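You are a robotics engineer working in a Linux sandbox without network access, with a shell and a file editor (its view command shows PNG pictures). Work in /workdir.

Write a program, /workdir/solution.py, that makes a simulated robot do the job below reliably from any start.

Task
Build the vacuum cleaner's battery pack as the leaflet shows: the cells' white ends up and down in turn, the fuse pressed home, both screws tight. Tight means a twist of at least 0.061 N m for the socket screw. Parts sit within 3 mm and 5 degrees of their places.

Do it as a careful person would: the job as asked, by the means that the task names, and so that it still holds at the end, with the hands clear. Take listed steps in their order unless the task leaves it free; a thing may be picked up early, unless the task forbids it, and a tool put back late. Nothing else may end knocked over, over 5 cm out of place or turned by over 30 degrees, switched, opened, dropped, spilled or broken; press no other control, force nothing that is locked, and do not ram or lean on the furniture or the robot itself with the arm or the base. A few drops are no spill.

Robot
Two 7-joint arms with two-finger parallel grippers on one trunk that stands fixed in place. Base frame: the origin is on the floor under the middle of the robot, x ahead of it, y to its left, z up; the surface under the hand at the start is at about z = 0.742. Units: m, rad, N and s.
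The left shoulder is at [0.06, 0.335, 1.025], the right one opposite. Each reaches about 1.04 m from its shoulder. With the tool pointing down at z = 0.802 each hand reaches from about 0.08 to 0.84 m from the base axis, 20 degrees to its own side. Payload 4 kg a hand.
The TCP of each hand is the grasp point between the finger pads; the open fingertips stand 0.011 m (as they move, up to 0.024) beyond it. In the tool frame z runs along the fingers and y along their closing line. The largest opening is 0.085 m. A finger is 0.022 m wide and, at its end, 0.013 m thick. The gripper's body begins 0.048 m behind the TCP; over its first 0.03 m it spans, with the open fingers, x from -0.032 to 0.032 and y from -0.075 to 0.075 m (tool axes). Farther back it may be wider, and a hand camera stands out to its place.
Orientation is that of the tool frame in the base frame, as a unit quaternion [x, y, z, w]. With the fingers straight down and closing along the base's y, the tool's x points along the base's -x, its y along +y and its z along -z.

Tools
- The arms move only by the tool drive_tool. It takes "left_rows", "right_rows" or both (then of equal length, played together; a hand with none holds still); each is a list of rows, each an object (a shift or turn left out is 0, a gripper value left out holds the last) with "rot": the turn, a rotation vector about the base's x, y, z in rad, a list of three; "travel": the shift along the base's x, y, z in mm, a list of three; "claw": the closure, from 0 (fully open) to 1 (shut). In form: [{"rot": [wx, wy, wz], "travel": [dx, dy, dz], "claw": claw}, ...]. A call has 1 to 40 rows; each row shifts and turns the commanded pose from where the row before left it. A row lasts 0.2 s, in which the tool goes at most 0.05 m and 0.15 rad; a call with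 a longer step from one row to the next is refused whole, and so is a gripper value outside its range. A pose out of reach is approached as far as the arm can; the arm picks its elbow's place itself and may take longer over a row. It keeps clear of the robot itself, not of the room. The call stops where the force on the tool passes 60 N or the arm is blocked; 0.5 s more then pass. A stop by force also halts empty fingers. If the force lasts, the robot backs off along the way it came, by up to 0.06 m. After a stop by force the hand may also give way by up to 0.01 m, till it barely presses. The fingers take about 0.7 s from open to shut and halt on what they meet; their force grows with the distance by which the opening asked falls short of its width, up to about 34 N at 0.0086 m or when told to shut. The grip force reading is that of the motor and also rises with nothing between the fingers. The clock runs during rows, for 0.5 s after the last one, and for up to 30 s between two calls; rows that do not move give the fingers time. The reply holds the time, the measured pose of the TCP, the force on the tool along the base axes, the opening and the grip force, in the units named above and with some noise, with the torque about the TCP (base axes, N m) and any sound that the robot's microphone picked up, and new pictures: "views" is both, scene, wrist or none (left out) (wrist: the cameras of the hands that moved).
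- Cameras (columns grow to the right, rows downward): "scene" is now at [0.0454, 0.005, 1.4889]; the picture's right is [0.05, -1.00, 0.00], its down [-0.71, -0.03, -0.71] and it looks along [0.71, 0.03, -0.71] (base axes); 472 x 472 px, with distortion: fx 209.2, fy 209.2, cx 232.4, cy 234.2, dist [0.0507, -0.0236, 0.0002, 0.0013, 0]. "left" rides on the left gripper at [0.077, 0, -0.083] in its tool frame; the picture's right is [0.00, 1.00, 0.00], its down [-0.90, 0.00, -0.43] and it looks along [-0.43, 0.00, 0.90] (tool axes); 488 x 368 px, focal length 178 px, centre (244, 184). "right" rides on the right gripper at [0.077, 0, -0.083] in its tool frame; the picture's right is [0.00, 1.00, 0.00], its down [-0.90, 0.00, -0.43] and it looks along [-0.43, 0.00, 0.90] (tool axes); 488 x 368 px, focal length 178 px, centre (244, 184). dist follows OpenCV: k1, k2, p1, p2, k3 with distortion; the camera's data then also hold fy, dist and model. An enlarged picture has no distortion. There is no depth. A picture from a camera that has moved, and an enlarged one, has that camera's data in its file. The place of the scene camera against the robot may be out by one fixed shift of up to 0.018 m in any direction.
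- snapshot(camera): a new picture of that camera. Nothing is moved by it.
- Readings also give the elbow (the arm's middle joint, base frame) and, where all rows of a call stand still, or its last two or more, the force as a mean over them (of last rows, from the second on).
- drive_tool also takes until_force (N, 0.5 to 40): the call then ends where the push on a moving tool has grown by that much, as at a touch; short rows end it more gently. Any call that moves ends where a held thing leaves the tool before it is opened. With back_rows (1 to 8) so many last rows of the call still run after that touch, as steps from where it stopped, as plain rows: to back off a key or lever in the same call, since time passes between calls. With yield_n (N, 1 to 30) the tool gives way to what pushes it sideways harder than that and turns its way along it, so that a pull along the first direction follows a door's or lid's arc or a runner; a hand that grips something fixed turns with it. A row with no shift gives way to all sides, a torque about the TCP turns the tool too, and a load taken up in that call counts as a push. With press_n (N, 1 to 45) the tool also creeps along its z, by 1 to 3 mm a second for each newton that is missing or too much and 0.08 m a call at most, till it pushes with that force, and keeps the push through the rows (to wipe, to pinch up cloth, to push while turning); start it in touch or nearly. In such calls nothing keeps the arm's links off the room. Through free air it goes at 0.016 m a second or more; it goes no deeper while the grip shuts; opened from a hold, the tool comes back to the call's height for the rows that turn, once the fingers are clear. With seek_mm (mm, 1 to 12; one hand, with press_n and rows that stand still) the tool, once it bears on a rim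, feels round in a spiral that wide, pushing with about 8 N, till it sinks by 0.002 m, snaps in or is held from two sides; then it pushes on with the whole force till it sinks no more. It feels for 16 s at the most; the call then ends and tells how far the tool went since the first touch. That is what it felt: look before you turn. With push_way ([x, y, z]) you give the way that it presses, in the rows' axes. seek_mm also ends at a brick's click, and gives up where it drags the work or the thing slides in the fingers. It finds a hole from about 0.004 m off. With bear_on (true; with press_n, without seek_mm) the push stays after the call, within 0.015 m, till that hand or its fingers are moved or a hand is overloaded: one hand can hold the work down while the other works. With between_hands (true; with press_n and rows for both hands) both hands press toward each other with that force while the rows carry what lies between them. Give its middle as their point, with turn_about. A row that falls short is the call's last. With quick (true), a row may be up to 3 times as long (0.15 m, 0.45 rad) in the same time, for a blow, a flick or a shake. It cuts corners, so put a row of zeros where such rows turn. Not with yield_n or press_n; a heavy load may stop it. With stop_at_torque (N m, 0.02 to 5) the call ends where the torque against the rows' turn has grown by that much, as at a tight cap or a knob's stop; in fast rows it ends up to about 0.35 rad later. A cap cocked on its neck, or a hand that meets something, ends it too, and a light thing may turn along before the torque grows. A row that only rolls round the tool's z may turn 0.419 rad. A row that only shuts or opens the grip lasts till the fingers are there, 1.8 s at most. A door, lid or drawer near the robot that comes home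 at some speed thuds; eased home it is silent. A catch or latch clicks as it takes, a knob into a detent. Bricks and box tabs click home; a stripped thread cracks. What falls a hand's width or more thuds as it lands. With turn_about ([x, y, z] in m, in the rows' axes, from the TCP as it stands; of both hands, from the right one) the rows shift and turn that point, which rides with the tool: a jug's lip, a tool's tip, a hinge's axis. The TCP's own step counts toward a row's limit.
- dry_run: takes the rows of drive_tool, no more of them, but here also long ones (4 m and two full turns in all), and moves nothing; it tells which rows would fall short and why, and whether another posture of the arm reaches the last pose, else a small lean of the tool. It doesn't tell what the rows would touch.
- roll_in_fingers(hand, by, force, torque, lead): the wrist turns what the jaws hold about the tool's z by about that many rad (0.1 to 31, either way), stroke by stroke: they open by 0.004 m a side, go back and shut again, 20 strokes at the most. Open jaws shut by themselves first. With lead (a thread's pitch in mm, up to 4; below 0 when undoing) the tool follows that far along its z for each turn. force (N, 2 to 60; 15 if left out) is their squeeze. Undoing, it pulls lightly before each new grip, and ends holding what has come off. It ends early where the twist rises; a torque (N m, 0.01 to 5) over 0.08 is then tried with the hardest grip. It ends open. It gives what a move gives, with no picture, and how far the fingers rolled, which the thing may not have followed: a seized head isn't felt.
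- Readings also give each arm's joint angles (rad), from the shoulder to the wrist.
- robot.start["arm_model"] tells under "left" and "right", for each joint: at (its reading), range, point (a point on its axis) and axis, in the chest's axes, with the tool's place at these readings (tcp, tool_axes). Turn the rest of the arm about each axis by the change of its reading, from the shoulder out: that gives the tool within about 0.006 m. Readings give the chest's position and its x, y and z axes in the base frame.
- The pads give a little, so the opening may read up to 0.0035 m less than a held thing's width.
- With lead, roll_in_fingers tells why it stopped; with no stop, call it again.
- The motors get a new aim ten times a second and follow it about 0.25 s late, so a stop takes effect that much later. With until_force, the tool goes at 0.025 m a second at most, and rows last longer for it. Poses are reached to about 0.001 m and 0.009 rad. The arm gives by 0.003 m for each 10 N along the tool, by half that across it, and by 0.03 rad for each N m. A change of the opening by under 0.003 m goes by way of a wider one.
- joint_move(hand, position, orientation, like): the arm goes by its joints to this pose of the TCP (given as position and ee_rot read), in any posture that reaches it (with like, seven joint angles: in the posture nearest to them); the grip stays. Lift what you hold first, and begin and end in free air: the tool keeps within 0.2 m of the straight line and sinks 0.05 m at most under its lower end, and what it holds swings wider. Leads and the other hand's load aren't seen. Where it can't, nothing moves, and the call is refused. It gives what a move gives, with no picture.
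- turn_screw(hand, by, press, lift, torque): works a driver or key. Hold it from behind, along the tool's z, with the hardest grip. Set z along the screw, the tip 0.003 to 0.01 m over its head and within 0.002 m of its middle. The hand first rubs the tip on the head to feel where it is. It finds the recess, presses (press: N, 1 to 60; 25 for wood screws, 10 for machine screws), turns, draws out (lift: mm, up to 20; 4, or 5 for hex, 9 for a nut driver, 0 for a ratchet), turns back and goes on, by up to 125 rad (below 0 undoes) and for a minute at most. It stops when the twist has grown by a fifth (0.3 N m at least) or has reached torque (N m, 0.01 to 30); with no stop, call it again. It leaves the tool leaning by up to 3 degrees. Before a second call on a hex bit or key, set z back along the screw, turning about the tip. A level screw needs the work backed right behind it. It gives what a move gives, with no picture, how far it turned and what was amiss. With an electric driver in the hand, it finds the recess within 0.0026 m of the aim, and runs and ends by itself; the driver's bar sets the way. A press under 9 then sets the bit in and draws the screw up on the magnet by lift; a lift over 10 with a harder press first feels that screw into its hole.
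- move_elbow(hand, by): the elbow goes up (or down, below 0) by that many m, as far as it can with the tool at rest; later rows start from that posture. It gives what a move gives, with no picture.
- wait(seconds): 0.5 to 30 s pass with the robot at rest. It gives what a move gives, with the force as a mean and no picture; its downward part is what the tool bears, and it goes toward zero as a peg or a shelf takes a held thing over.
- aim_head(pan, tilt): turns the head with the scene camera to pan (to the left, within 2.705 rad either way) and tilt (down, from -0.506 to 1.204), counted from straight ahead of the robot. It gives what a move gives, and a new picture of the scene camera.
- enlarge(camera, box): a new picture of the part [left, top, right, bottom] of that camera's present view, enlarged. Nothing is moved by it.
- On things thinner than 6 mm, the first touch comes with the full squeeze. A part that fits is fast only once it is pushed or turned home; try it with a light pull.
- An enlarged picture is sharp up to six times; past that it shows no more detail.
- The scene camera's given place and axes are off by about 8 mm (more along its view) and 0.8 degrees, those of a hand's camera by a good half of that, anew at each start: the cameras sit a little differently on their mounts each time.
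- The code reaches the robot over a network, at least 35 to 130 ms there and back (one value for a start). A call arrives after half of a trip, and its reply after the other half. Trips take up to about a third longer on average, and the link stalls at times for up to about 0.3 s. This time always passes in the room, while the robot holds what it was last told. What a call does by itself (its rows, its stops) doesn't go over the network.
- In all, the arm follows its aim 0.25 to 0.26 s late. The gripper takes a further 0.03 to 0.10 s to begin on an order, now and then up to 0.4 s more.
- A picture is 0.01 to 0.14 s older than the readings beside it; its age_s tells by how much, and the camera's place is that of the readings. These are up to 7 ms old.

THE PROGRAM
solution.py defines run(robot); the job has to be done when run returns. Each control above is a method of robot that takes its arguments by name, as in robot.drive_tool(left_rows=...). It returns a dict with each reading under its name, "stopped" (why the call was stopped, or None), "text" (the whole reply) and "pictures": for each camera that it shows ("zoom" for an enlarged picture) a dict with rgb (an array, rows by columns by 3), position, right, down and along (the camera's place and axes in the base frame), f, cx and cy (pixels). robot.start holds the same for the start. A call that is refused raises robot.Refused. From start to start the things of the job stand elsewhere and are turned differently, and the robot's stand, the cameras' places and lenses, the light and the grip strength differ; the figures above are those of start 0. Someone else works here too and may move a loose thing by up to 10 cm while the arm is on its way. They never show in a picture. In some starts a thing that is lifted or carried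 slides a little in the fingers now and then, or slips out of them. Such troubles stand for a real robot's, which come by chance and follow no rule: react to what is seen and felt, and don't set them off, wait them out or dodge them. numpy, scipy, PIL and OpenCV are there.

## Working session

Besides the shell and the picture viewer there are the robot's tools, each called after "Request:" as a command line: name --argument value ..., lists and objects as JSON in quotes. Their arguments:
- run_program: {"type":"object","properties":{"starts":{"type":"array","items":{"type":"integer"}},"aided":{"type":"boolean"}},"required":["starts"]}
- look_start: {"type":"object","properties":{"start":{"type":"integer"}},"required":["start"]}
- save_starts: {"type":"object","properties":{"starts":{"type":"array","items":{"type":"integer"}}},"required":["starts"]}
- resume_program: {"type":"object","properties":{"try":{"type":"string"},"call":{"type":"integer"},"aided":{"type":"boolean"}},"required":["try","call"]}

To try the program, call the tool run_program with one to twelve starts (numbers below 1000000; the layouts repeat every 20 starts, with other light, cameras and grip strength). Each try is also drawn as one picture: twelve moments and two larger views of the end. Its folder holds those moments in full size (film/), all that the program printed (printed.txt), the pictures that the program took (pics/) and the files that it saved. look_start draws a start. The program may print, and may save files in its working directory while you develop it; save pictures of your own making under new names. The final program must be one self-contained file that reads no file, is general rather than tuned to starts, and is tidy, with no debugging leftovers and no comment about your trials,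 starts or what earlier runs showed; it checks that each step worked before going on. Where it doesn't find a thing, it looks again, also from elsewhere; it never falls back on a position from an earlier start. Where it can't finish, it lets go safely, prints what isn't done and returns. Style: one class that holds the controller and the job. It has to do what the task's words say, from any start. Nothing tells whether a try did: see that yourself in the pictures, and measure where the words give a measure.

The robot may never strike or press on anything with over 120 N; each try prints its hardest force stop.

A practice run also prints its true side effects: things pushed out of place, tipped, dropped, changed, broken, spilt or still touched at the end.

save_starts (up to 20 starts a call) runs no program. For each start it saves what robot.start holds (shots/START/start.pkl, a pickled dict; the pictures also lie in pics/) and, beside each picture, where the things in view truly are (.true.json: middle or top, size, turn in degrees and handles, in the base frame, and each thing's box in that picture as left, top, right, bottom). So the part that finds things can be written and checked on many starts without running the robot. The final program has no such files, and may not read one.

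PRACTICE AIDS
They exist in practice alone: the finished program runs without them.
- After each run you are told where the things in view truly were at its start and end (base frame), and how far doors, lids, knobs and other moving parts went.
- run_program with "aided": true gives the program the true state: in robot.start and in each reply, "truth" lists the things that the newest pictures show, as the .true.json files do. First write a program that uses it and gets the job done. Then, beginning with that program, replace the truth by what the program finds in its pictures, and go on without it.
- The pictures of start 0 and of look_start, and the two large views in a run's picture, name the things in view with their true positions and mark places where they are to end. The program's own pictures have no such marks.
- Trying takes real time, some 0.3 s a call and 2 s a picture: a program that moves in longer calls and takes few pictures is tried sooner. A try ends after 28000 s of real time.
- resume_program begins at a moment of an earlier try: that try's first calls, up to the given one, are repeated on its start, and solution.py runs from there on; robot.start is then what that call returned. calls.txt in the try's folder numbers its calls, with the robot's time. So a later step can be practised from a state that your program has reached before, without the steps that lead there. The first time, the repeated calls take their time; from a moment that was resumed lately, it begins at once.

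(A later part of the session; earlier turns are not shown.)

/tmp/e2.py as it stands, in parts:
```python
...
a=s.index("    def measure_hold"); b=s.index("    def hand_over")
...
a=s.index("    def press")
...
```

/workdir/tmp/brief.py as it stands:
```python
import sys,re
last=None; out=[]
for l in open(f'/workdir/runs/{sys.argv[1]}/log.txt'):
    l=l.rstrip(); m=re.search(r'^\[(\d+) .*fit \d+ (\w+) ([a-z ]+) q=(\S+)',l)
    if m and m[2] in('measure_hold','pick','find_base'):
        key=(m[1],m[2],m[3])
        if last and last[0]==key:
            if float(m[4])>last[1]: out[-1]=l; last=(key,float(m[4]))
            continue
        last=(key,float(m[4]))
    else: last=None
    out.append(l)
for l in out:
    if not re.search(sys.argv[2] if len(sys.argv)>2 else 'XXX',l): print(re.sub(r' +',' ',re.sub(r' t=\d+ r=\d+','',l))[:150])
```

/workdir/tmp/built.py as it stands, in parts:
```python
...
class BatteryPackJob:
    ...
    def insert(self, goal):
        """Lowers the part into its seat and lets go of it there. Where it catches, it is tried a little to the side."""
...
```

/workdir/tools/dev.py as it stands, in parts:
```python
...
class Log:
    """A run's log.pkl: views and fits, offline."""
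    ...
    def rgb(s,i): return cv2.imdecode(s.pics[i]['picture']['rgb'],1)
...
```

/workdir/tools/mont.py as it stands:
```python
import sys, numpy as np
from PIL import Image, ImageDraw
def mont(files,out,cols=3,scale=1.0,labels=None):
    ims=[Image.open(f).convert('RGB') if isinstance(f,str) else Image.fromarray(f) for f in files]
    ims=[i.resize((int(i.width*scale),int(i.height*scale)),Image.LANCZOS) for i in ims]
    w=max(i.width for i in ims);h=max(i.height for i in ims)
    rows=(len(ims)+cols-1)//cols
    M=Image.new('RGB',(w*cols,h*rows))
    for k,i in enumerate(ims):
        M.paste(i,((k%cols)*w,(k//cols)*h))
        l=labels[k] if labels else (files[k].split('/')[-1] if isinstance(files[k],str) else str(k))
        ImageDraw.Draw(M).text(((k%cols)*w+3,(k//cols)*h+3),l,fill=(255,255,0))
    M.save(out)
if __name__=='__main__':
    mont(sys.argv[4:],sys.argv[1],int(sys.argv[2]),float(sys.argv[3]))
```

```bash
cd /workdir; python tmp/brief.py 023_start36 'check_pack' | tail -n +151 | head -130
```

```text
[438] STEP install hood
[438] plan hood 26.26 left 175 right 0 ()
[441] fit 39 pick hood q=0.50 d [-1.5 5.9 -0. ] [-0. -0. 4.7] err [ 3.5 19.3 -9.3] foot -28.3 tilt 7.8/90
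[441] SETBACK the hood is not where it was
[441] RECOVER ('hood', 'left', 175)
[458] find hood [0.59, 0.53, 0.32, 0.2] [534.1 408.5 59. ] err [ 4.2 23.2 -18.2] foot -37.1 tilt 6.0/90
[458] STEP install hood
[458] plan hood 27.28 left 177 right 0 ()
[462] fit 41 pick hood q=0.60 d [-1. -1.9 0. ] [ 0. 0. -3.4] err [ 3.2 21.3 -18.2] foot -37.1 tilt 6.0/90
[471] grip hood left 0.1 [0.3, -0.6, 0.9]
[478] fit 46 measure_hold hood q=0.18 d [-3.6 -0. 1.5] [-0.1 3.3 -0.1] err [ -57.4 -240.6 224.4] foot 226.0 tilt 72.6/90
[478] SETBACK the hood does not lie in the fingers as it should
[481] ASIDE hood
[481] plan hood 1.54 left 177 left 177 ()
[484] feel set_aside False [1.2 1. 1.3] [-0.6, -0.2, -0.7]
[487] GIVEN UP ('install', 'hood')
[487] STEP install screw 1
[487] plan screw 1 218.19 right 3 left 67 ()
[487] plan screw 1 5.77 right 30 right 30 ()
[487] ASIDE screw 1
[487] plan screw 1 5.77 right 30 right 30 ()
[491] fit 49 pick screw q=0.92 d [-0.3 -0.4 -0. ] [ 0. -0. -6.6] err [0.5 0.1 0.5] foot -0.0 tilt 0.0/0
[500] grip screw 1 right 7.7 [1.1, 0.6, 0.9]
[503] DROP screw 1 [586. 92.8 179.4]
[504] EXC drive_tool set_opening the screw 1 has slipped out of the right hand
[505] SETBACK the screw 1 has slipped out of the right hand
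[505] RECOVER ('screw 1', 'right', 30)
[521] find screw 1 [0.71, 0.59, 0.58, 0.41] [602.1 80.7 -11.1] err [ 7.2 -3.9 -3.6] foot -8.2 tilt 2.4/83
[521] STEP install screw 1
[521] plan screw 1 248.74 right 33 left 62 ()
[521] plan screw 1 38.86 right 32 right 32 ()
[521] ASIDE screw 1
[521] plan screw 1 38.86 right 32 right 32 ()
[525] fit 51 pick screw q=0.48 d [-2. -2.8 -0. ] [-0. 0. 4.1] err [ 5.3 -6.7 -3.6] foot -8.2 tilt 2.4/83
[525] SETBACK the screw 1 is not where it was
[525] RECOVER ('screw 1', 'right', 32)
[541] find screw 1 [0.68, 0.7, 0.59, 0.64] [601.5 85. -0. ] err [ 6.5 -0. 7.5] foot 3.0 tilt 0.0/83
[541] STEP install screw 1
[541] plan screw 1 218.22 right 3 left 67 ()
[541] plan screw 1 5.84 right 40 right 40 ()
[541] ASIDE screw 1
[541] plan screw 1 5.84 right 40 right 40 ()
[545] fit 53 pick screw q=0.32 d [-2.2 -3.8 -0. ] [ 0. 0. -0.8] err [ 4.4 -3.8 7.5] foot 3.0 tilt 0.0/83
[545] SETBACK the screw 1 is not where it was
[551] GIVEN UP ('install', 'screw 1')
[551] STEP install screw 2
[551] plan screw 2 219.62 right 53 left 64 ()
[551] plan screw 2 8.61 left 1 left 1 ()
[551] ASIDE screw 2
[551] plan screw 2 8.61 left 1 left 1 ()
[556] fit 54 pick screw q=0.83 d [ 0. 0.2 -0. ] [-0. 0. 5.9] err [0.4 0.7 0.5] foot -0.0 tilt 0.0/0
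[566] grip screw 2 left 7.8 [-0.4, 0.0, -0.6]
[569] feel set_aside True [ 0.6 1.3 12.3] [-0.7, 0.7, 1.0]
[571] plan screw 2 inf ()
[571] plan screw 2 5.67 left 1 left 1 ()
[571] ASIDE screw 2
[571] plan screw 2 5.67 left 1 left 1 ()
[575] fit 55 pick screw q=0.94 d [-0.2 0.5 -0. ] [-0. -0. -2.1] err [0.1 0.7 0.5] foot -0.0 tilt 0.0/0
[581] grip screw 2 left 7.9 [0.3, 0.4, 0.1]
[584] feel set_aside True [-1.3 -0.9 11.4] [-0.4, -0.4, -0.5]
[586] plan screw 2 inf ()
[586] SETBACK there is no way to handle the screw 2
[586] RECOVER ('screw 2', 'left', 1)
[603] find screw 2 [0.9, 0.9, 0.84, 0.84] [378.5 508.5 -0. ] err [0.5 0.5 0.5] foot -0.0 tilt 0.0/0
[603] STEP install screw 2
[603] plan screw 2 inf ()
[603] plan screw 2 6.08 left 50 left 50 ()
[603] ASIDE screw 2
[603] plan screw 2 6.08 left 50 left 50 ()
[607] fit 57 pick screw q=0.94 d [-0.1 0.3 -0. ] [-0. -0. 4.4] err [0.4 0.8 0.5] foot -0.0 tilt 0.0/0
[617] grip screw 2 left 7.9 [-0.2, 0.3, 1.5]
[620] feel set_aside True [ 2. -0.3 10.7] [0.1, -0.6, 1.5]
[622] plan screw 2 inf ()
[622] plan screw 2 5.7 left 40 left 40 ()
[622] ASIDE screw 2
[622] plan screw 2 5.7 left 40 left 40 ()
[626] fit 58 pick screw q=0.94 d [ 1.9 -0.7 -0. ] [-0. -0. -0.1] err [0.1 0.6 0.5] foot -0.0 tilt 0.0/0
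[633] grip screw 2 left 8.3 [0.2, 0.3, 0.9]
[636] feel set_aside True [-0.5 -1. 12.1] [1.1, 0.0, 0.7]
[638] plan screw 2 inf ()
[638] SETBACK there is no way to handle the screw 2
[638] RECOVER ('screw 2', 'left', 40)
[655] find screw 2 [0.92, 0.92, 0.88, 0.88] [380.1 508.7 -0. ] err [ 1.1 -0.3 0.5] foot -0.0 tilt 0.0/0
[655] STEP install screw 2
[655] plan screw 2 inf ()
[655] plan screw 2 5.72 left 50 left 50 ()
[655] ASIDE screw 2
[655] plan screw 2 5.72 left 50 left 50 ()
[659] fit 60 pick screw q=0.94 d [-0.7 0.4 -0. ] [-0. -0. -1.4] err [0.3 0.1 0.5] foot -0.0 tilt 0.0/0
[667] grip screw 2 left 8.0 [0.4, -0.3, 0.0]
[670] feel set_aside True [ 0.9 0.8 12.5] [0.7, -0.2, -0.7]
[672] plan screw 2 inf ()
[672] plan screw 2 5.7 left 50 left 50 ()
[672] ASIDE screw 2
[672] plan screw 2 5.7 left 50 left 50 ()
[676] fit 61 pick screw q=0.94 d [ 0.4 1.1 -0. ] [ 0. -0. -3.1] err [-0.3 0.3 0.5] foot -0.0 tilt 0.0/0
[685] grip screw 2 left 8.3 [0.2, -0.7, -0.1]
[688] feel set_aside True [ 1.1 0.3 12.1] [-0.5, 0.2, 0.9]
[690] plan screw 2 inf ()
[690] SETBACK there is no way to handle the screw 2
[696] GIVEN UP ('install', 'screw 2')
[696] STEP tighten screw 1
[696] plan driver 8.14 left 5 left 5 ()
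[700] fit 64 pick driver q=0.82 d [-1.8 2. 0. ] [-0. -0.1 2.5] err [-0.6 0.5 -0.5] foot 0.0 tilt 0.1/1
[710] grip driver left 23.0 [-0.1, -0.1, 0.5]
[713] DROP driver [560.4 -23.9 134.9]
[714] EXC drive_tool set_opening the driver has slipped out of the left hand
[715] SETBACK the driver has slipped out of the left hand
[715] RECOVER ('driver', 'left', 5)
[731] find driver [0.35, 0.25, 0.31, 0.28] [489. 33.6 1.8]
[731] find driver [0.78, 0.8, 0.38, 0.41] [565.1 -63.8 11.6]
[731] STEP tighten screw 1
[731] plan driver 215.17 right 16 left 11 ()
[731] SETBACK there is no way to handle the driver
[731] RECOVER ('driver', 'left', 5)
[747] find driver [0.8, 0.79, 0.24, 0.3] [564.6 -64. 11.6] err [ 0.1 -0.2 -0.4] foot 5.0 tilt 90.0/90
[747] STEP tighten screw 1
[747] plan driver 187.13 right 18 left 9 ()
[751] fit 69 pick driver q=0.90 d [-0.2 0.1 0. ] [ 0. 0. -0.2] err [-0.2 -0.2 -0.4] foot 5.0 tilt 90.0/90
[757] feel pick True [-0.4 1.2 4.7] [-0.5, -0.2, 1.6]
[757] SETBACK the fingers do not get around the driver
[763] GIVEN UP ('tighten', 'screw 1')
[763] STEP tighten screw 2
[763] plan driver 184.73 right 18 left 9 ()
[767] fit 70 pick driver q=0.89 d [0.1 0.2 0. ] [0. 0. 0.] err [-0.2 0. -0.4] foot 5.0 tilt 90.0/90
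[770] SETBACK the fingers do not get around the driver
[770] RECOVER ('driver', 'right', 18)
[786] find driver [0.81, 0.8, 0.31, 0.22] [564.5 -64. 11.6] err [-0. -0.1 -0.4] foot 5.0 tilt 90.0/90
[786] STEP tighten screw 2
[786] plan driver 188.61 right 18 left 9 ()
```

View /workdir/runs/023_start36/film.png

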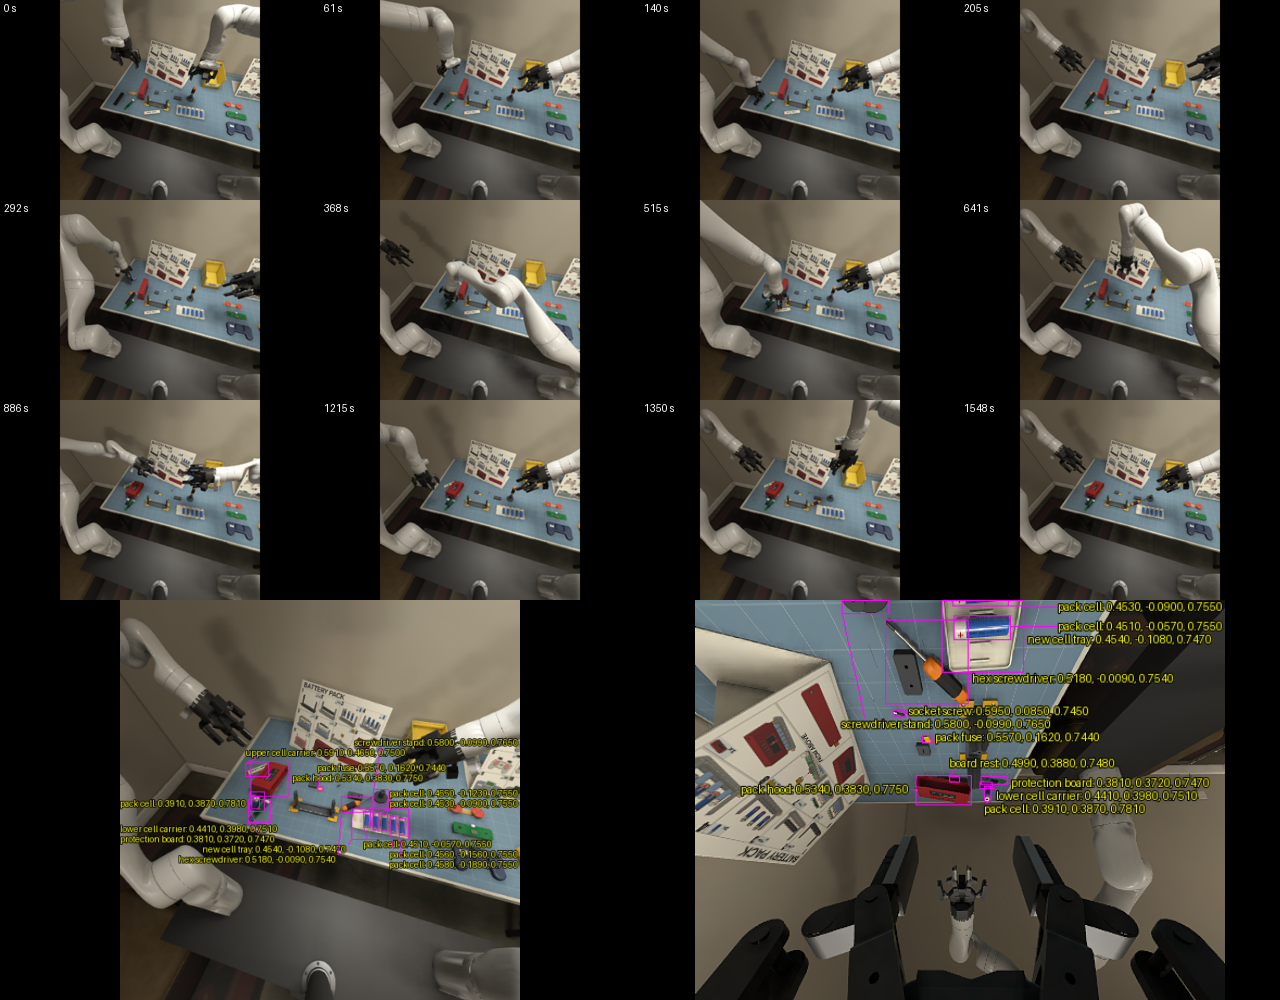

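```bash
cd /workdir; ls runs; for r in runs/019* runs/021* runs/022* runs/023_start25 runs/023_start32; do echo == $r; grep -n -B3 -A4 "slipped\|left the tool" $r/log.txt | grep -v check_pack | cut -c1-170 | head -24; done 2>/dev/null | head -120; nproc; free -g
```

```text
002_start1
003_start0
004_start0
004_start1
004_start2
004_start3
004_start4
004_start5
004_start6
004_start7
004_start8
004_start9
005_start10
005_start11
005_start12
005_start13
005_start14
005_start15
005_start16
005_start17
005_start18
005_start19
006_start8
007_start8
008_start8
009_start8
010_start8
011_start8
012_start8
013_start8
014_start8
015_start8
016_start0
016_start1
016_start10
016_start11
016_start2
016_start3
016_start4
016_start5
016_start6
016_start7
016_start8
016_start9
017_start10
017_start11
017_start12
017_start13
017_start14
017_start15
017_start16
017_start17
017_start18
017_start19
017_start4
017_start6
018_start8
019_start0
019_start14
019_start6
019_start8
020_start1
020_start17
020_start3
020_start5
021_start11
021_start3
021_start6
021_start9
022_start11
022_start3
022_start6
022_start8
023_start21
023_start25
023_start32
023_start36
== runs/019_start0
== runs/019_start14
206-[573 t=850 r=1376]   plan hood 0.75 left 1 left 1 ()
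207-[576 t=855 r=1381]   fit 78 pick hood q=0.99 d [-0.4  0.4 -0. ] [-0. -0. -0.] err [-0.2  0.4 -0.5] foot -0.0 tilt 0.0/0
208-[587 t=866 r=1389]   grip hood left 39.9 [-0.8, -0.1, -0.2]
209:[588 t=868 r=1391]   EXC drive_tool drive stopped in row 4 (left hand): the held thing left the tool; the commanded pose is now the measured one
210-[588 t=868 r=1391] RECOVER hood
211-[598 t=880 r=1403]   find hood [0.95, 0.95, 0.27, 0.25] [719.1 253.4   0. ] err [ 0.1  0.3 -0.5] foot -0.0 tilt 0.0/0
212-[598 t=880 r=1404]   plan hood 3.24 left 0 left 0 ()
213-[601 t=888 r=1410]   fit 79 pick hood q=0.97 d [-0.2  0.2  0. ] [0.  0.  0.1] err [-0.1  0.5 -0.5] foot -0.0 tilt 0.0/0
== runs/019_start6
== runs/019_start8
== runs/021_start11
== runs/021_start3
== runs/021_start6
== runs/021_start9
294-[745 t=1325 r=2385]   fit 154 measure_hold driver q=0.75 d [5.2 0.  5.4] [ 0.  -0.1 -0.1] err [-0.   0.3  0.4] foot 0.9 tilt 0.1/1
295-[745 t=1325 r=2386]   fit 155 measure_hold driver q=0.75 d [ 0.2  0.  -7.6] [ 0.  -0.1 -0.1] err [-0.1  0.3  0.4] foot 0.9 tilt 0.1/1
296-[745 t=1325 r=2386]   fit 156 measure_hold driver q=0.27 d [ 2.4  0.1 -2.9] [ 0.1 -5.5  0.4] err [ -0.2  -2.7 -10.1] foot -9.4 tilt 5.3/1
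297:[746 t=1332 r=2395]   EXC drive_tool drive the driver has slipped out of the left hand
298:[746 t=1332 r=2395] SETBACK the driver has slipped out of the left hand
299-[746 t=1332 r=2395] RECOVER ('driver', 'left', 13)
300-[747 t=1333 r=2396]   TEXT drive_tool None 
== runs/022_start11
== runs/022_start3
== runs/022_start6
== runs/022_start8
22-[33 t=95 r=289]   plan hood -0.45 left 1 left 1 ()
23-[36 t=130 r=313]   fit 3 pick hood q=0.97 d [-0.2  0.5 -0. ] [ 0. -0.  0.] err [-0.2  0.1 -0.5] foot -0.0 tilt 0.0/0
24-[43 t=138 r=320]   grip hood left 39.6 [-0.3, -0.1, -0.3]
25:[45 t=144 r=326]   EXC drive_tool drive the hood has slipped out of the left hand
26:[45 t=144 r=326] SETBACK the hood has slipped out of the left hand
27-[45 t=144 r=326] RECOVER ('hood', 'left', 1)
29-[62 t=173 r=359]   find hood [0.94, 0.93, 0.28, 0.28] [660.1 268.8   0. ] err [ 0.1 -0.2 -0.5] foot -0.0 tilt 0.0/0
30-[62 t=173 r=359] STEP install hood
== runs/023_start25
== runs/023_start32
2
               total        used        free      shared  buff/cache   available
Mem:               3           0           3           0           0           3
Swap:              0           0           0
```

```bash
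cd /workdir; cat > tmp/v1.py <<'E'
import sys; sys.path.insert(0,'/workdir/tools')
from dev import *
g=Log(sys.argv[1]); ids=list(map(int,sys.argv[2].split(',')))
mont([g.rgb(i) for i in ids],'/workdir/tmp/a.png',int(os.environ.get('C',3)),float(os.environ.get('S',1)),[str(i) for i in ids])
E
python - <<'E'
import sys; sys.path.insert(0,'/workdir/tools')
from dev import *
for run,ks in (('023_start36',(4,5,8,28,34,39,41,51,53,69)),):
    g=Log(run)
    for k in ks: print(k,g.fits[k]['shape'],g.fits[k]['views'])
E
```

```text
4 lower carrier [17]
5 lower carrier [20]
8 cell [26]
28 upper carrier [46]
34 fuse [54]
39 hood [65]
41 hood [70]
51 screw [78]
53 screw [83]
69 driver [107]
```

```bash
cd /workdir; S=0.8 C=4 python tmp/v1.py 023_start36 15,16,17,26,44,45,46,54,63,64,65,76,77,78,105,107; grep -l "slip\|left the tool" runs/*/printed.txt runs/*/calls.txt runs/*/log.txt 2>/dev/null; grep -n "EXC\|SETBACK" runs/019*/log.txt runs/021*/log.txt runs/022*/log.txt | cut -c1-170 | head -50
```

```text
runs/018_start8/printed.txt
runs/019_start14/printed.txt
runs/021_start9/printed.txt
runs/022_start8/printed.txt
runs/023_start21/printed.txt
runs/023_start36/printed.txt
runs/018_start8/log.txt
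runs/019_start14/log.txt
runs/020_start1/log.txt
runs/021_start9/log.txt
runs/022_start8/log.txt
runs/023_start21/log.txt
runs/023_start36/log.txt
runs/019_start14/log.txt:209:[588 t=868 r=1391]   EXC drive_tool drive stopped in row 4 (left hand): the held thing left the tool; the commanded pose is now the measured 
runs/021_start11/log.txt:199:[460 t=739 r=993] SETBACK the fuse is not where it was
runs/021_start11/log.txt:345:[731 t=1548 r=3095] SETBACK the screw 1 does not get tight
runs/021_start3/log.txt:296:[689 t=1475 r=3038] SETBACK the screw 1 does not get tight
runs/021_start3/log.txt:417:[831 t=1882 r=3853] SETBACK the screw 2 does not get tight
runs/021_start3/log.txt:522:[967 t=2181 r=4262] SETBACK the screw 2 does not get tight
runs/021_start3/log.txt:620:[1089 t=2457 r=4628] SETBACK the screw 2 does not get tight
runs/021_start3/log.txt:720:[1214 t=2737 r=4993] SETBACK the screw 2 does not get tight
runs/021_start3/log.txt:818:[1340 t=3019 r=5368] SETBACK the screw 2 does not get tight
runs/021_start3/log.txt:918:[1458 t=3304 r=5751] SETBACK the screw 2 does not get tight
runs/021_start6/log.txt:395:[805 t=1760 r=3811] SETBACK the screw 2 does not get tight
runs/021_start9/log.txt:297:[746 t=1332 r=2395]   EXC drive_tool drive the driver has slipped out of the left hand
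runs/021_start9/log.txt:298:[746 t=1332 r=2395] SETBACK the driver has slipped out of the left hand
runs/021_start9/log.txt:309:[815 t=1452 r=2544] SETBACK(recover) the driver is nowhere to be seen
runs/021_start9/log.txt:320:[890 t=1584 r=2703] SETBACK(recover) the driver is nowhere to be seen
runs/021_start9/log.txt:330:[959 t=1707 r=2850] SETBACK(recover) the driver is nowhere to be seen
runs/021_start9/log.txt:339:[1022 t=1820 r=2981] SETBACK(recover) the driver is nowhere to be seen
runs/021_start9/log.txt:350:[1097 t=1953 r=3137] SETBACK(recover) the driver is nowhere to be seen
runs/022_start8/log.txt:25:[45 t=144 r=326]   EXC drive_tool drive the hood has slipped out of the left hand
runs/022_start8/log.txt:26:[45 t=144 r=326] SETBACK the hood has slipped out of the left hand
```

View /workdir/tmp/a.png

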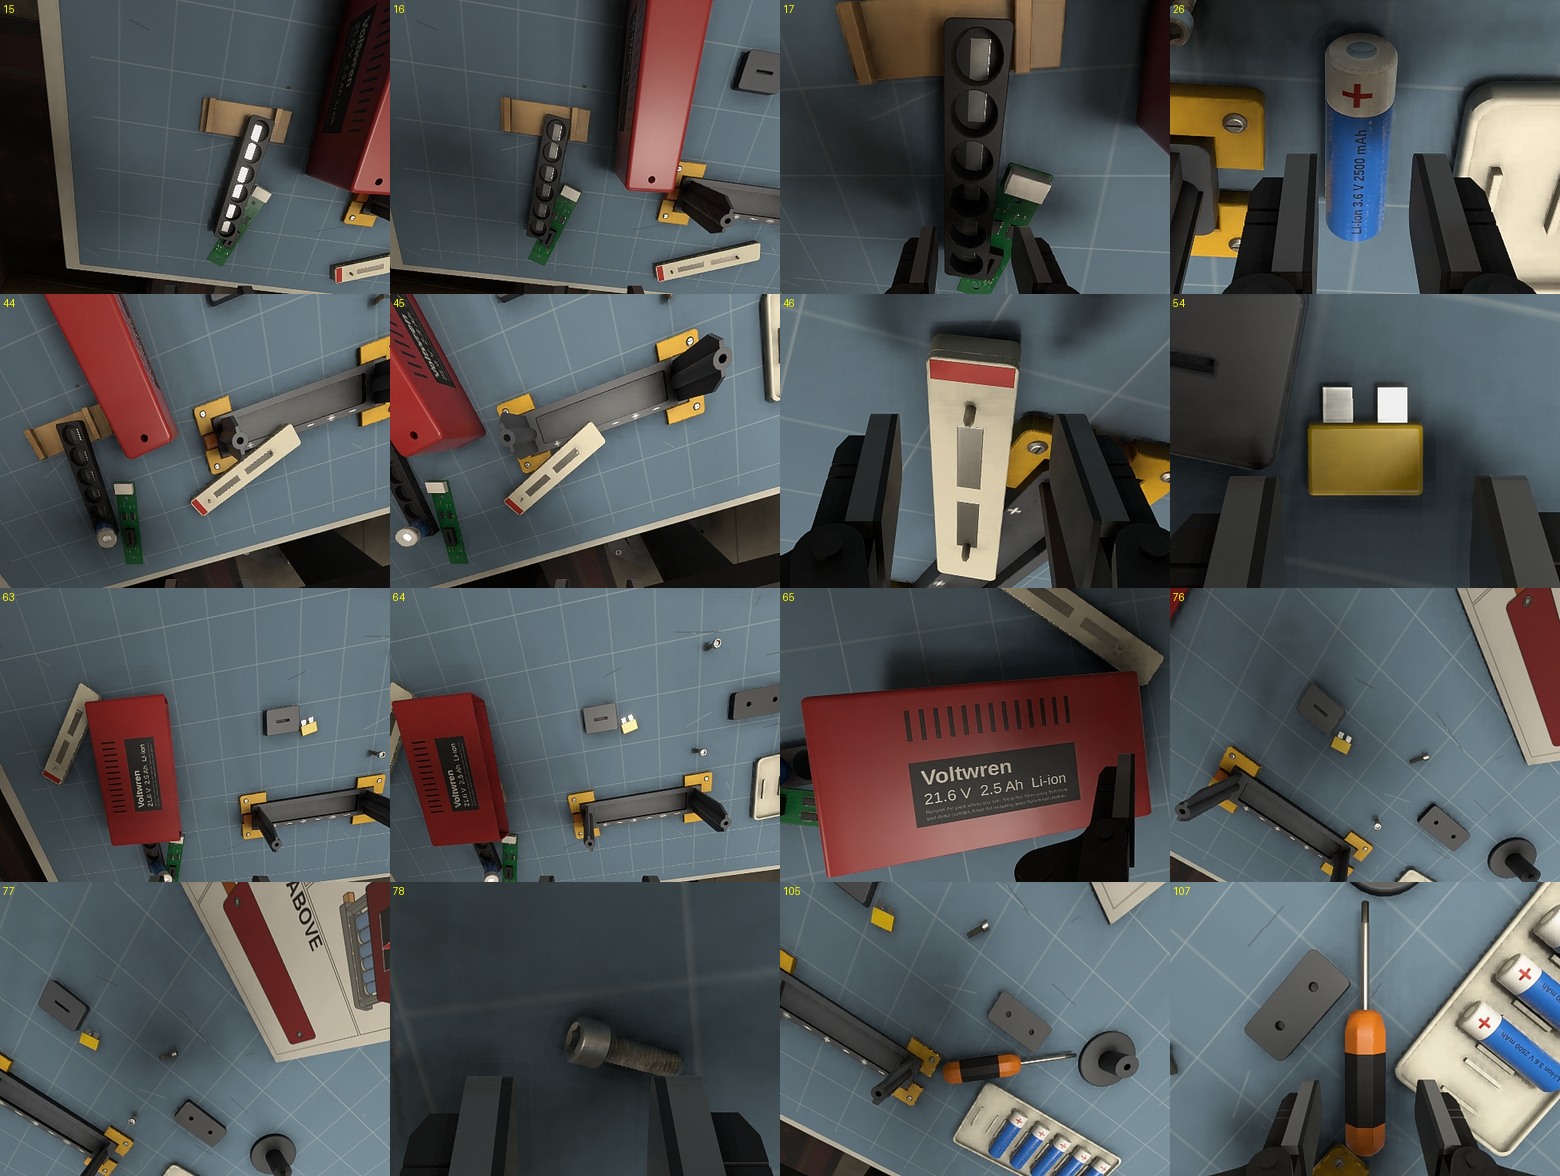

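```bash
cd /workdir; grep -n -B4 -A3 "slip\|left the tool" runs/018_start8/log.txt runs/020_start1/log.txt | cut -c1-200 | head -50; echo; sed -n 280,300p runs/021_start9/log.txt | cut -c1-200; ls runs/020_start1; cat exp/drop.py | head -60
```

```text
runs/018_start8/log.txt-20-[33 t=80 r=164] STEP fit_part lower carrier
runs/018_start8/log.txt-21-[33 t=80 r=164]   plan lower carrier 1.14 left 1 left 1 ()
runs/018_start8/log.txt-22-[37 t=118 r=198]   fit 3 pick lower carrier q=0.95 d [ 0.2  0.1 -0. ] [ 0.  0. -0.] err [0.6 0.1 0.5] foot -0.0 tilt 0.0/0
runs/018_start8/log.txt-23-[42 t=122 r=203]   grip lower carrier left 24.9 [0.0, -0.5, 0.3]
runs/018_start8/log.txt:24:[44 t=127 r=209]   EXC drive_tool drive stopped in row 11 (left hand): the held thing left the tool; the commanded pose is now the measured one
runs/018_start8/log.txt-25-[44 t=127 r=209] RECOVER lower carrier
runs/018_start8/log.txt-26-[54 t=139 r=224]   find lower carrier [0.97, 0.97, 0.6, 0.49] [420.2 161.6  -0. ] err [ 0.2 -0.4  0.5] foot -0.0 tilt 0.0/0
runs/018_start8/log.txt-27-[54 t=139 r=224]   plan lower carrier 3.09 left 11 left 11 ()
--
runs/020_start1/log.txt-90-[225 t=393 r=559] DROP high screw 2 ['[-21.    7.2   3. ] tilt 83 yaw -113.0']
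runs/020_start1/log.txt-91-[226 t=394 r=561]   plan upper carrier 0.01 left 1 left 1 ()
runs/020_start1/log.txt-92-[230 t=403 r=570]   fit 12 pick upper carrier q=0.92 d [ 0.7 -0.1 -0. ] [0.  0.  0.1] err [ 0.3 -0.2  0.5] foot -0.0 tilt 0.0/0
runs/020_start1/log.txt-93-[235 t=408 r=576]   grip upper carrier left 24.8 [0.2, 0.5, 0.0]
runs/020_start1/log.txt:94:[237 t=413 r=583]   EXC drive_tool drive stopped in row 13 (left hand): the held thing left the tool; the commanded pose is now the measured one
runs/020_start1/log.txt:95:[237 t=413 r=583] SETBACK upper carrier stopped in row 13 (left hand): the held thing left the tool; the commanded pose is now the measured one
runs/020_start1/log.txt-96-[241 t=418 r=589]   plan lower carrier 2.07 left 0 left 0 ()
runs/020_start1/log.txt-97-[245 t=426 r=596]   fit 13 pick lower carrier q=0.97 d [ 0.2 -0.7 -0. ] [-0.  -0.   0.1] err [ 0.3 -0.1  0.5] foot -0.1 tilt 0.0/0
runs/020_start1/log.txt-98-[251 t=431 r=602]   grip lower carrier left 24.8 [-0.4, -1.0, 0.9]

[733 t=1241 r=2046]   fit 143 measure_hold driver q=0.71 d [ 0. -0.  0.] [ 0.  -0.1 -0.2] err [-0.4  0.   0.1] foot 0.6 tilt 0.1/1
[733 t=1241 r=2047]   fit 144 measure_hold driver q=0.71 d [ 0. -0. -6.] [ 0.  -0.1 -0.2] err [-0.4  0.   0.1] foot 0.6 tilt 0.1/1
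[733 t=1241 r=2047]   fit 145 measure_hold driver q=0.71 d [ 0. -0.  6.] [ 0.  -0.1 -0.2] err [-0.4  0.   0.1] foot 0.6 tilt 0.1/1
[733 t=1241 r=2048]   fit 146 measure_hold driver q=0.72 d [-5.  0. -0.] [ 0.  -0.1 -0.2] err [-0.4  0.   0.1] foot 0.6 tilt 0.1/1
[733 t=1241 r=2049]   fit 147 measure_hold driver q=0.70 d [ 5. -0.  0.] [ 0.  -0.  -0.2] err [-0.4  0.   0.1] foot 0.6 tilt 0.1/1
[733 t=1241 r=2049]   fit 148 measure_hold driver q=0.27 d [ 1.5  0.1 -2.9] [ 0.2 -5.5  0.5] err [-0.5 -3.1 -9.8] foot -9.1 tilt 5.5/1
[733 t=1241 r=2050]   fit 149 measure_hold driver q=0.22 d [-0.5  0.1  1. ] [ 0.2 -4.4  0.4] err [ -0.6  -4.5 -19.7] foot -19.2 tilt 4.4/1
[740 t=1314 r=2363]   TURN 11.03 None [0.02, -0.01, 0.04] [0.0, -0.5, -0.3] 3.04
[740 t=1314 r=2363]   over -0.15 [0.0, -0.5, -0.3]
[741 t=1315 r=2367]   plan driver 0.73 left 13 left 13 ()
[745 t=1325 r=2382]   fit 150 measure_hold driver q=0.75 d [0.2 0.  5.4] [ 0.  -0.1 -0.1] err [-0.1  0.3  0.4] foot 0.9 tilt 0.1/1
[745 t=1325 r=2383]   fit 151 measure_hold driver q=0.75 d [ 0.2  0.  -0.6] [ 0.  -0.1 -0.1] err [-0.   0.3  0.4] foot 0.9 tilt 0.1/1
[745 t=1325 r=2384]   fit 152 measure_hold driver q=0.41 d [2.8 0.1 6.9] [ 0.  -1.5 -0.2] err [0.  2.1 4.9] foot 5.4 tilt 1.3/1
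[745 t=1325 r=2384]   fit 153 measure_hold driver q=0.77 d [-4.8  0.   5.4] [ 0.  -0.1 -0.1] err [-0.1  0.3  0.4] foot 0.9 tilt 0.1/1
[745 t=1325 r=2385]   fit 154 measure_hold driver q=0.75 d [5.2 0.  5.4] [ 0.  -0.1 -0.1] err [-0.   0.3  0.4] foot 0.9 tilt 0.1/1
[745 t=1325 r=2386]   fit 155 measure_hold driver q=0.75 d [ 0.2  0.  -7.6] [ 0.  -0.1 -0.1] err [-0.1  0.3  0.4] foot 0.9 tilt 0.1/1
[745 t=1325 r=2386]   fit 156 measure_hold driver q=0.27 d [ 2.4  0.1 -2.9] [ 0.1 -5.5  0.4] err [ -0.2  -2.7 -10.1] foot -9.4 tilt 5.3/1
[746 t=1332 r=2395]   EXC drive_tool drive the driver has slipped out of the left hand
[746 t=1332 r=2395] SETBACK the driver has slipped out of the left hand
[746 t=1332 r=2395] RECOVER ('driver', 'left', 13)
[747 t=1333 r=2396]   TEXT drive_tool None 
calls.txt
film.png
log.pkl
log.txt
printed.txt
solution.py

def run(robot):
    j=Dev(robot)
    def tell(tag,name,at):
        j.send('wait',seconds=4); T=[]
        for cam in ('scene','left','right'):
            t=j.send('snapshot',camera=cam)['truth']; T+=t['things'] if isinstance(t,dict) else t
        out={}
        for x in T:
            if x['name']==TRUE_NAMES[kind(name)]:
                c=np.array(x['centre'])*1000-j.origin
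                if all(norm(c-carry(p,corners(SHAPES[kind(n)])).mean(0))>14 for n,p in j.places.items() if kind(n)==kind(name)) and all(norm(c-o)>3 for o in old): out[tuple(c)]=f"{c-at} tilt {x['tilt']} yaw {x['yaw']}"
        old.extend(map(np.array,out)); j.note('DROP',tag,name,list(out.values()))
    old=[]
    try:
        j.survey(); k=int(abs(j.places['base'][0,3]+j.places['hood'][1,3]))
        for i,name in enumerate(CELLS+['screw 1','fuse','screw 2','upper carrier','lower carrier','board','hood','driver']):
            try:
                if name=='driver': goals=[j.places[name]]
                else: goals=[j.places[name]]
                plan=j.plan(name,goals,30)
                if plan.cost>150: j.note('skip',name); continue
                j.pick(name,plan.pick); L=j.load; h=L.hand
                places=j.free_places('cell 1') if False else None
                load,j.load=j.load,None; j.places['hood ']=j.places.get('hood',shift())
                taken=np.uint8(j.clutter>0)|np.uint8(j.heights(j.surroundings())>0); del j.places['hood ']; j.load=load
                for o in old: taken[tuple(j.cells_of_map(o[None]).T)]=1
                room=cv2.distanceTransform(np.pad(1-taken,1),cv2.DIST_L2,5)[1:-1,1:-1]
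                spots=np.mgrid[0:201:10,-200:300:10].reshape(2,-1).T+j.places['base'][:2,3]; spot=spots[room[tuple(j.cells_of_map(spots).T)].argmax()]
                tool=j.hand_at(h,[*spot,200]); height=180; tag='high'
                if kind(name)=='cell':
                    lean=(0.78,1.3)[(i//2+k)%2] ; height=(180,35)[i%2]; tag=f'lean {lean} h {height}'
                    tool=shift(*spot,200)@turn(z=-SIDE[h]*PI/2)@DOWN@turn(y=lean)
                    if lean>1: tool=shift(*spot,200)@turn(z=-SIDE[h]*PI/2)@DOWN@turn(y=.2); tag=f'flat h {height}'
                tool=shift(z=height-carry(tool@L.pose,corners(SHAPES[kind(name)]))[:,2].min())@tool
                j.stand_by(OTHER[h],spot); j.travel(h,tool); at=carry(j.pose(h)@L.pose,corners(SHAPES[kind(name)])).mean(0)*[1,1,0]
                j.load=None; j.set_opening(h,L.grasp.width+5); tell(tag,name,at)
                j.move(h,j.within_reach(h,j.raised(h,j.pose(h))))
            except Setback as e: j.note('SETBACK',name,e); j.load=None; j.let_go('left',60); j.let_go('right',60)
    except Exception: traceback.print_exc()
    j.save()
```

```bash
cd /workdir; sed -n 86,104p src/d_vision.py; python tmp/brief.py 023_start21 'check_pack| S |over' | head -130
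```

```text
            off = misses(guess)
            slopes = np.stack([(wrap((misses(guess + step) - off) * 2 * PI / GRID_PITCH)).ravel()
                               for step in np.eye(15) * 0.01], 1) * GRID_PITCH / 2 / PI / 0.01
            weights = (strength[:, None] ** 2 * np.exp(-0.5 * (off / width) ** 2)).ravel()
            guess -= 1.5 * np.linalg.solve(slopes.T * weights @ slopes + np.eye(15) * 0.01, slopes.T * weights @ off.ravel())
        return np.mean(np.abs(misses(guess)).min(1) < 1.5) > 0.6

    def in_line(self, view, solids, others):
        """Those of the other solids that show close to the solids in a view."""
        pixels = self.project(view, corners(solids))
        low, high = pixels.min(0) - 25, pixels.max(0) + 25
        spreads = [self.project(view, body.corners) for body in others]
        return [body for body, spread in zip(others, spreads) if (spread.max(0) > low).all() and (spread.min(0) < high).all()]

    def outline(self, view, solids, others):
        """The points where the solids should stand out in a view, with the way out and the paints on both sides."""
        eye = self.camera(view)[:3, 3]
        points, directions, faces = (np.concatenate([getattr(body, field) for body in solids])
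                                     for field in ('points', 'directions', 'faces'))
[0] VARIANT 2
[0] STEP survey work area
[20] fit 0 find_base jig q=0.84 d [-3.1 -5.2 0. ] [ 0. 0. -1.]
[20] fit 2 find_base base q=0.78 d [0.6 0.1 0. ] [-0. 0. 0.]
[20] find stand [0.87, 0.19, 0.15, 0.13] [ 670.6 -263.9 0. ]
[20] find hood [0.99, 0.28, 0.1, 0.06] [723. 201.8 0. ]
[27] find hood [0.96, 0.96, 0.96, 0.96] [722.7 201.8 0. ] err [-0.2 0.8 -0.5] foot -0.0 tilt 0.1/0
[27] find board [0.87, 0.42, 0.39, 0.37] [639. 174.3 -0. ]
[33] find board [0.99, 0.98, 0.98, 0.98] [639.2 174.3 -0. ] err [ 0.2 0.3 -0.2] foot -0.1 tilt 0.0/0
[33] find upper carrier [0.79, 0.41, 0.33, 0.16] [459.5 289.8 -0. ]
[33] find lower carrier [0.71, 0.3, 0.14, 0.13] [646. 372.1 -0.1]
[33] find cell 1 [0.88, 0.83, 0.82, 0.77] [ 462.6 -174.9 13. ]
[33] find cell 3 [0.83, 0.82, 0.79, 0.77] [ 467.8 -207.6 13. ]
[33] find cell 5 [0.84, 0.82, 0.79, 0.77] [ 457.4 -142.5 13. ]
[33] find cell 2 [0.82, 0.79, 0.77, 0.34] [ 478.2 -272.8 13. ]
[33] find cell 4 [0.79, 0.77, 0.37, 0.33] [ 473. -240.2 13. ]
[33] find cell 6 [0.77, 0.37] [ 483.2 -304.8 13. ]
[33] find fuse [0.87, 0.52] [637.4 -56.2 2.6]
[33] find screw 1 [0.81, 0.71, 0.54] [465.9 111.3 -0. ]
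[33] find screw 2 [0.71, 0.54] [643.1 -14.5 -0. ]
[33] STEP install lower carrier
[33] plan lower carrier 1.55 left 1 left 1 ()
[37] fit 3 pick lower carrier q=0.77 d [-0.5 0.3 -0. ] [0. 0. 0.] err [-0.4 0.5 0.4] foot -0.1 tilt 0.0/0
[42] grip lower carrier left 24.8 [-0.9, 0.6, 0.8]
[45] DROP lower carrier [634.1 259.6 179.9]
[46] EXC drive_tool set_opening the lower carrier has slipped out of the left hand
[47] SETBACK the lower carrier has slipped out of the left hand
[47] RECOVER ('lower carrier', 'left', 1)
[57] find lower carrier [0.8, 0.68, 0.39, 0.27] [602.5 245.8 0. ] err [-0.5 -0.2 -3.4] foot -4.0 tilt 0.0/0
[57] STEP install lower carrier
[57] plan lower carrier 32.6 left 87 left 87 ()
[61] fit 4 pick lower carrier q=0.67 d [-0.2 -2.2 0. ] [-0. 0. -0.2] err [-0.7 -2.4 -3.4] foot -4.0 tilt 0.1/0
[72] grip lower carrier left 26.5 [1.4, -1.0, 8.3]
[78] fit 5 measure_hold lower carrier q=0.53 d [ 1.7 0.3 -0.8] [3.3 0.6 0.3] err [-0.5 0.2 -0.7] foot 0.4 tilt 3.3/12
[85] feel insert True [-0.3 0.5 6.7] [0.5, 0.9, 0.8]
[87] TEXT drive_tool stopped in row 3 (left hand): it sank and bears again, or is held from two sides; the commanded pose is now the measured one
[93] feel press True [ 0.4 -0.8 9.8] [0.8, -0.7, 0.9]
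[95] press 0.37
[99] STEP install cell 1
[99] plan cell 1 29.67 right 7 left 13 ()
[104] fit 13 pick cell q=0.87 d [ 0. 0.3 -0. ] [ 0. -0. 0.1] err [-0.5 1. -0. ] foot 0.1 tilt 90.0/90
[109] grip cell 1 right 17.6 [-1.2, 0.1, 0.8]
[112] DROP cell 1 [494.7 -98.9 187.9]
[113] EXC drive_tool set_opening the cell 1 has slipped out of the right hand
[114] SETBACK the cell 1 has slipped out of the right hand
[114] RECOVER ('cell 1', 'right', 7)
[130] find cell 1 [0.94, 0.85, 0.44, 0.49] [ 618. -102.7 7.9] err [-0.9 0.5 -1.2] foot 1.9 tilt 89.9/90
[130] STEP install cell 1
[130] plan cell 1 150.85 right 9 left 13 ()
[130] plan cell 1 150.85 right 9 left 13 ('hood',)
[130] plan cell 1 150.85 right 9 left 13 ('board',)
[130] plan cell 1 150.85 right 9 left 13 ('upper carrier',)
[130] plan cell 1 127.27 right 8 right 8 ()
[134] fit 15 pick cell q=0.87 d [-0. 0.7 0. ] [ 0. 0. -0.2] err [-0.9 1.2 -1.2] foot 1.9 tilt 89.9/90
[140] feel pick True [0.5 0.3 6.2] [0.1, 0.7, 0.2]
[140] SETBACK the fingers do not get around the cell 1
[140] RECOVER ('cell 1', 'right', 9)
[156] find cell 1 [0.85, 0.86, 0.86, 0.77] [ 618.2 -102.3 7.9] err [-1. 0.9 -1.2] foot 1.9 tilt 89.9/90
[156] STEP install cell 1
[156] plan cell 1 150.92 right 8 left 13 ()
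[156] plan cell 1 150.92 right 8 left 13 ('hood',)
[156] plan cell 1 150.92 right 8 left 13 ('board',)
[156] plan cell 1 150.92 right 8 left 13 ('upper carrier',)
[156] plan cell 1 127.11 right 8 right 8 ()
[160] fit 17 pick cell q=0.99 d [ 0.5 -1.3 0. ] [-0. -0. 0.2] err [-0.4 -0.4 -1.2] foot 1.9 tilt 89.9/90
[166] feel pick True [0.3 1.3 6.4] [-0.1, -0.3, 0.4]
[166] SETBACK the fingers do not get around the cell 1
[172] GIVEN UP ('install', 'cell 1')
[172] STEP install upper carrier
[172] plan upper carrier 2.37 left 1 left 1 ()
[176] fit 18 pick upper carrier q=0.93 d [ 0.4 0.4 -0. ] [ 0. 0. -0.1] err [-0.1 0.2 0.5] foot -0.1 tilt 0.0/0
[184] grip upper carrier left 24.8 [0.2, 0.0, 0.6]
[187] DROP upper carrier [505. 202. 177.4]
[188] EXC drive_tool set_opening the upper carrier has slipped out of the left hand
[189] SETBACK the upper carrier has slipped out of the left hand
[189] RECOVER ('upper carrier', 'left', 1)
[206] find upper carrier [0.89, 0.93, 0.29, 0.27] [504.9 203.4 -0. ] err [-0.1 0.4 0.5] foot -0.0 tilt 0.0/0
[206] STEP install upper carrier
[206] plan upper carrier 2.71 left 0 left 0 ()
[210] fit 25 pick upper carrier q=0.87 d [-0.1 -0.3 -0. ] [-0. 0. -0.] err [-0.2 0.1 0.5] foot -0.0 tilt 0.0/0
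[218] grip upper carrier left 24.9 [0.2, 0.5, 0.3]
[223] fit 26 measure_hold upper carrier q=0.85 d [ 0.2 0.1 -0.3] [-0.2 -0.5 -0. ] err [-0.3 0.8 -0.6] foot -0.8 tilt 0.7/1
[224] ASIDE upper carrier
[224] plan upper carrier 1.46 left 0 left 0 ()
[226] feel set_aside True [-0. 1.1 12.3] [0.8, 0.6, 1.5]
[228] STEP install fuse
[228] plan fuse 28.23 right 12 right 12 ()
[232] fit 27 pick fuse q=0.98 d [-0.2 0.1 0. ] [0. 0. 0.5] err [-0.3 0.5 0.6] foot 0.2 tilt 90.0/90
[243] grip fuse right 19.1 [0.7, -0.7, 0.8]
[246] DROP fuse [629.6 -38.6 180.4]
[247] EXC drive_tool set_opening the fuse has slipped out of the right hand
[248] SETBACK the fuse has slipped out of the right hand
[248] RECOVER ('fuse', 'right', 12)
[264] find fuse [0.9, 0.92, 0.51, 0.51] [646.4 -46.4 2.5] err [-0.5 0.7 0.5] foot 0.1 tilt 90.0/90
[264] STEP install fuse
[264] plan fuse 68.44 right 0 left 58 ()
[264] plan fuse 68.44 right 0 left 58 ('hood',)
[264] plan fuse 11.52 left 56 left 56 ()
[268] fit 29 pick fuse q=0.92 d [0.2 0. 0. ] [-0. -0. -1.1] err [-0.3 0.7 0.5] foot 0.1 tilt 90.0/90
[273] grip fuse right 18.9 [0.1, -0.6, 1.1]
[280] fit 30 measure_hold fuse q=0.89 d [ 0.8 -0.1 -0.7] [-0.4 2.5 -0.3] err [-0.6 -0.6 0.4] foot 2.1 tilt 47.6/45
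[287] grip fuse left 5.1 [-0.9, 0.8, 0.3]
[294] fit 31 measure_hold fuse q=0.65 d [ 0.8 0.1 -0.8] [ 0.2 -1.7 -0.9] err [-0.4 0.1 0.6] foot 0.6 tilt 1.7/2
[295] ASIDE fuse
[295] plan fuse 36.03 left 58 right 61 ()
[301] fit 38 measure_hold fuse q=0.91 d [ 0.5 0. -1.1] [-0.7 3. 0.2] err [-0.3 -0.1 1.9] foot 3.7 tilt 46.6/45
[309] grip fuse right 5.3 [1.5, -1.1, -0.2]
[314] feel set_aside True [-2.1 -0. 14.8] [-0.2, -0.2, 1.0]
[316] STEP install hood
[316] plan hood -0.31 left 1 left 1 ()
[320] fit 39 pick hood q=0.94 d [ 0.4 -0. 0. ] [-0. 0. 0.1] err [ 0.1 0.8 -0.5] foot -0.0 tilt 0.1/0
[331] grip hood left 40.0 [0.0, -0.4, 0.8]
[334] DROP hood [692.1 142.1 178.7]
[335] EXC drive_tool set_opening the hood has slipped out of the left hand
[336] SETBACK the hood has slipped out of the left hand
[336] RECOVER ('hood', 'left', 1)
[353] find hood [0.96, 0.96, 0.33, 0.31] [709.6 165.2 0. ] err [-0.4 0.2 -0.5] foot -0.0 tilt 0.0/0
[353] STEP install hood
[353] plan hood 2.16 left 0 left 0 ()
[356] fit 41 pick hood q=0.93 d [-0. -0.1 0. ] [ 0. -0. 0.] err [-0.5 0.1 -0.5] foot -0.0 tilt 0.0/0
[363] grip hood left 39.8 [0.5, -0.6, -0.8]
[368] fit 42 measure_hold hood q=0.90 d [0.8 0. 2.1] [-0.2 0.2 0.1] err [-0.1 0.3 -0.1] foot 1.0 tilt 0.3/0
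[374] feel insert False [ 0.6 -0.2 3.5] [-1.3, 0.0, 2.7]
[380] feel press True [ 1. -0.4 11. ] [0.6, -0.9, 1.4]
[382] press 0.67
[386] STEP install screw 1
[386] plan screw 1 6.69 left 41 left 41 ()
[390] fit 44 pick screw q=0.94 d [-0.4 0.1 -0. ] [ 0. -0. 3.4] err [-0.5 0.4 0.5] foot -0.0 tilt 0.0/0
[399] grip screw 1 left 8.2 [-0.2, 0.2, 0.0]
[402] DROP screw 1 [507.4 81.2 177.8]
```

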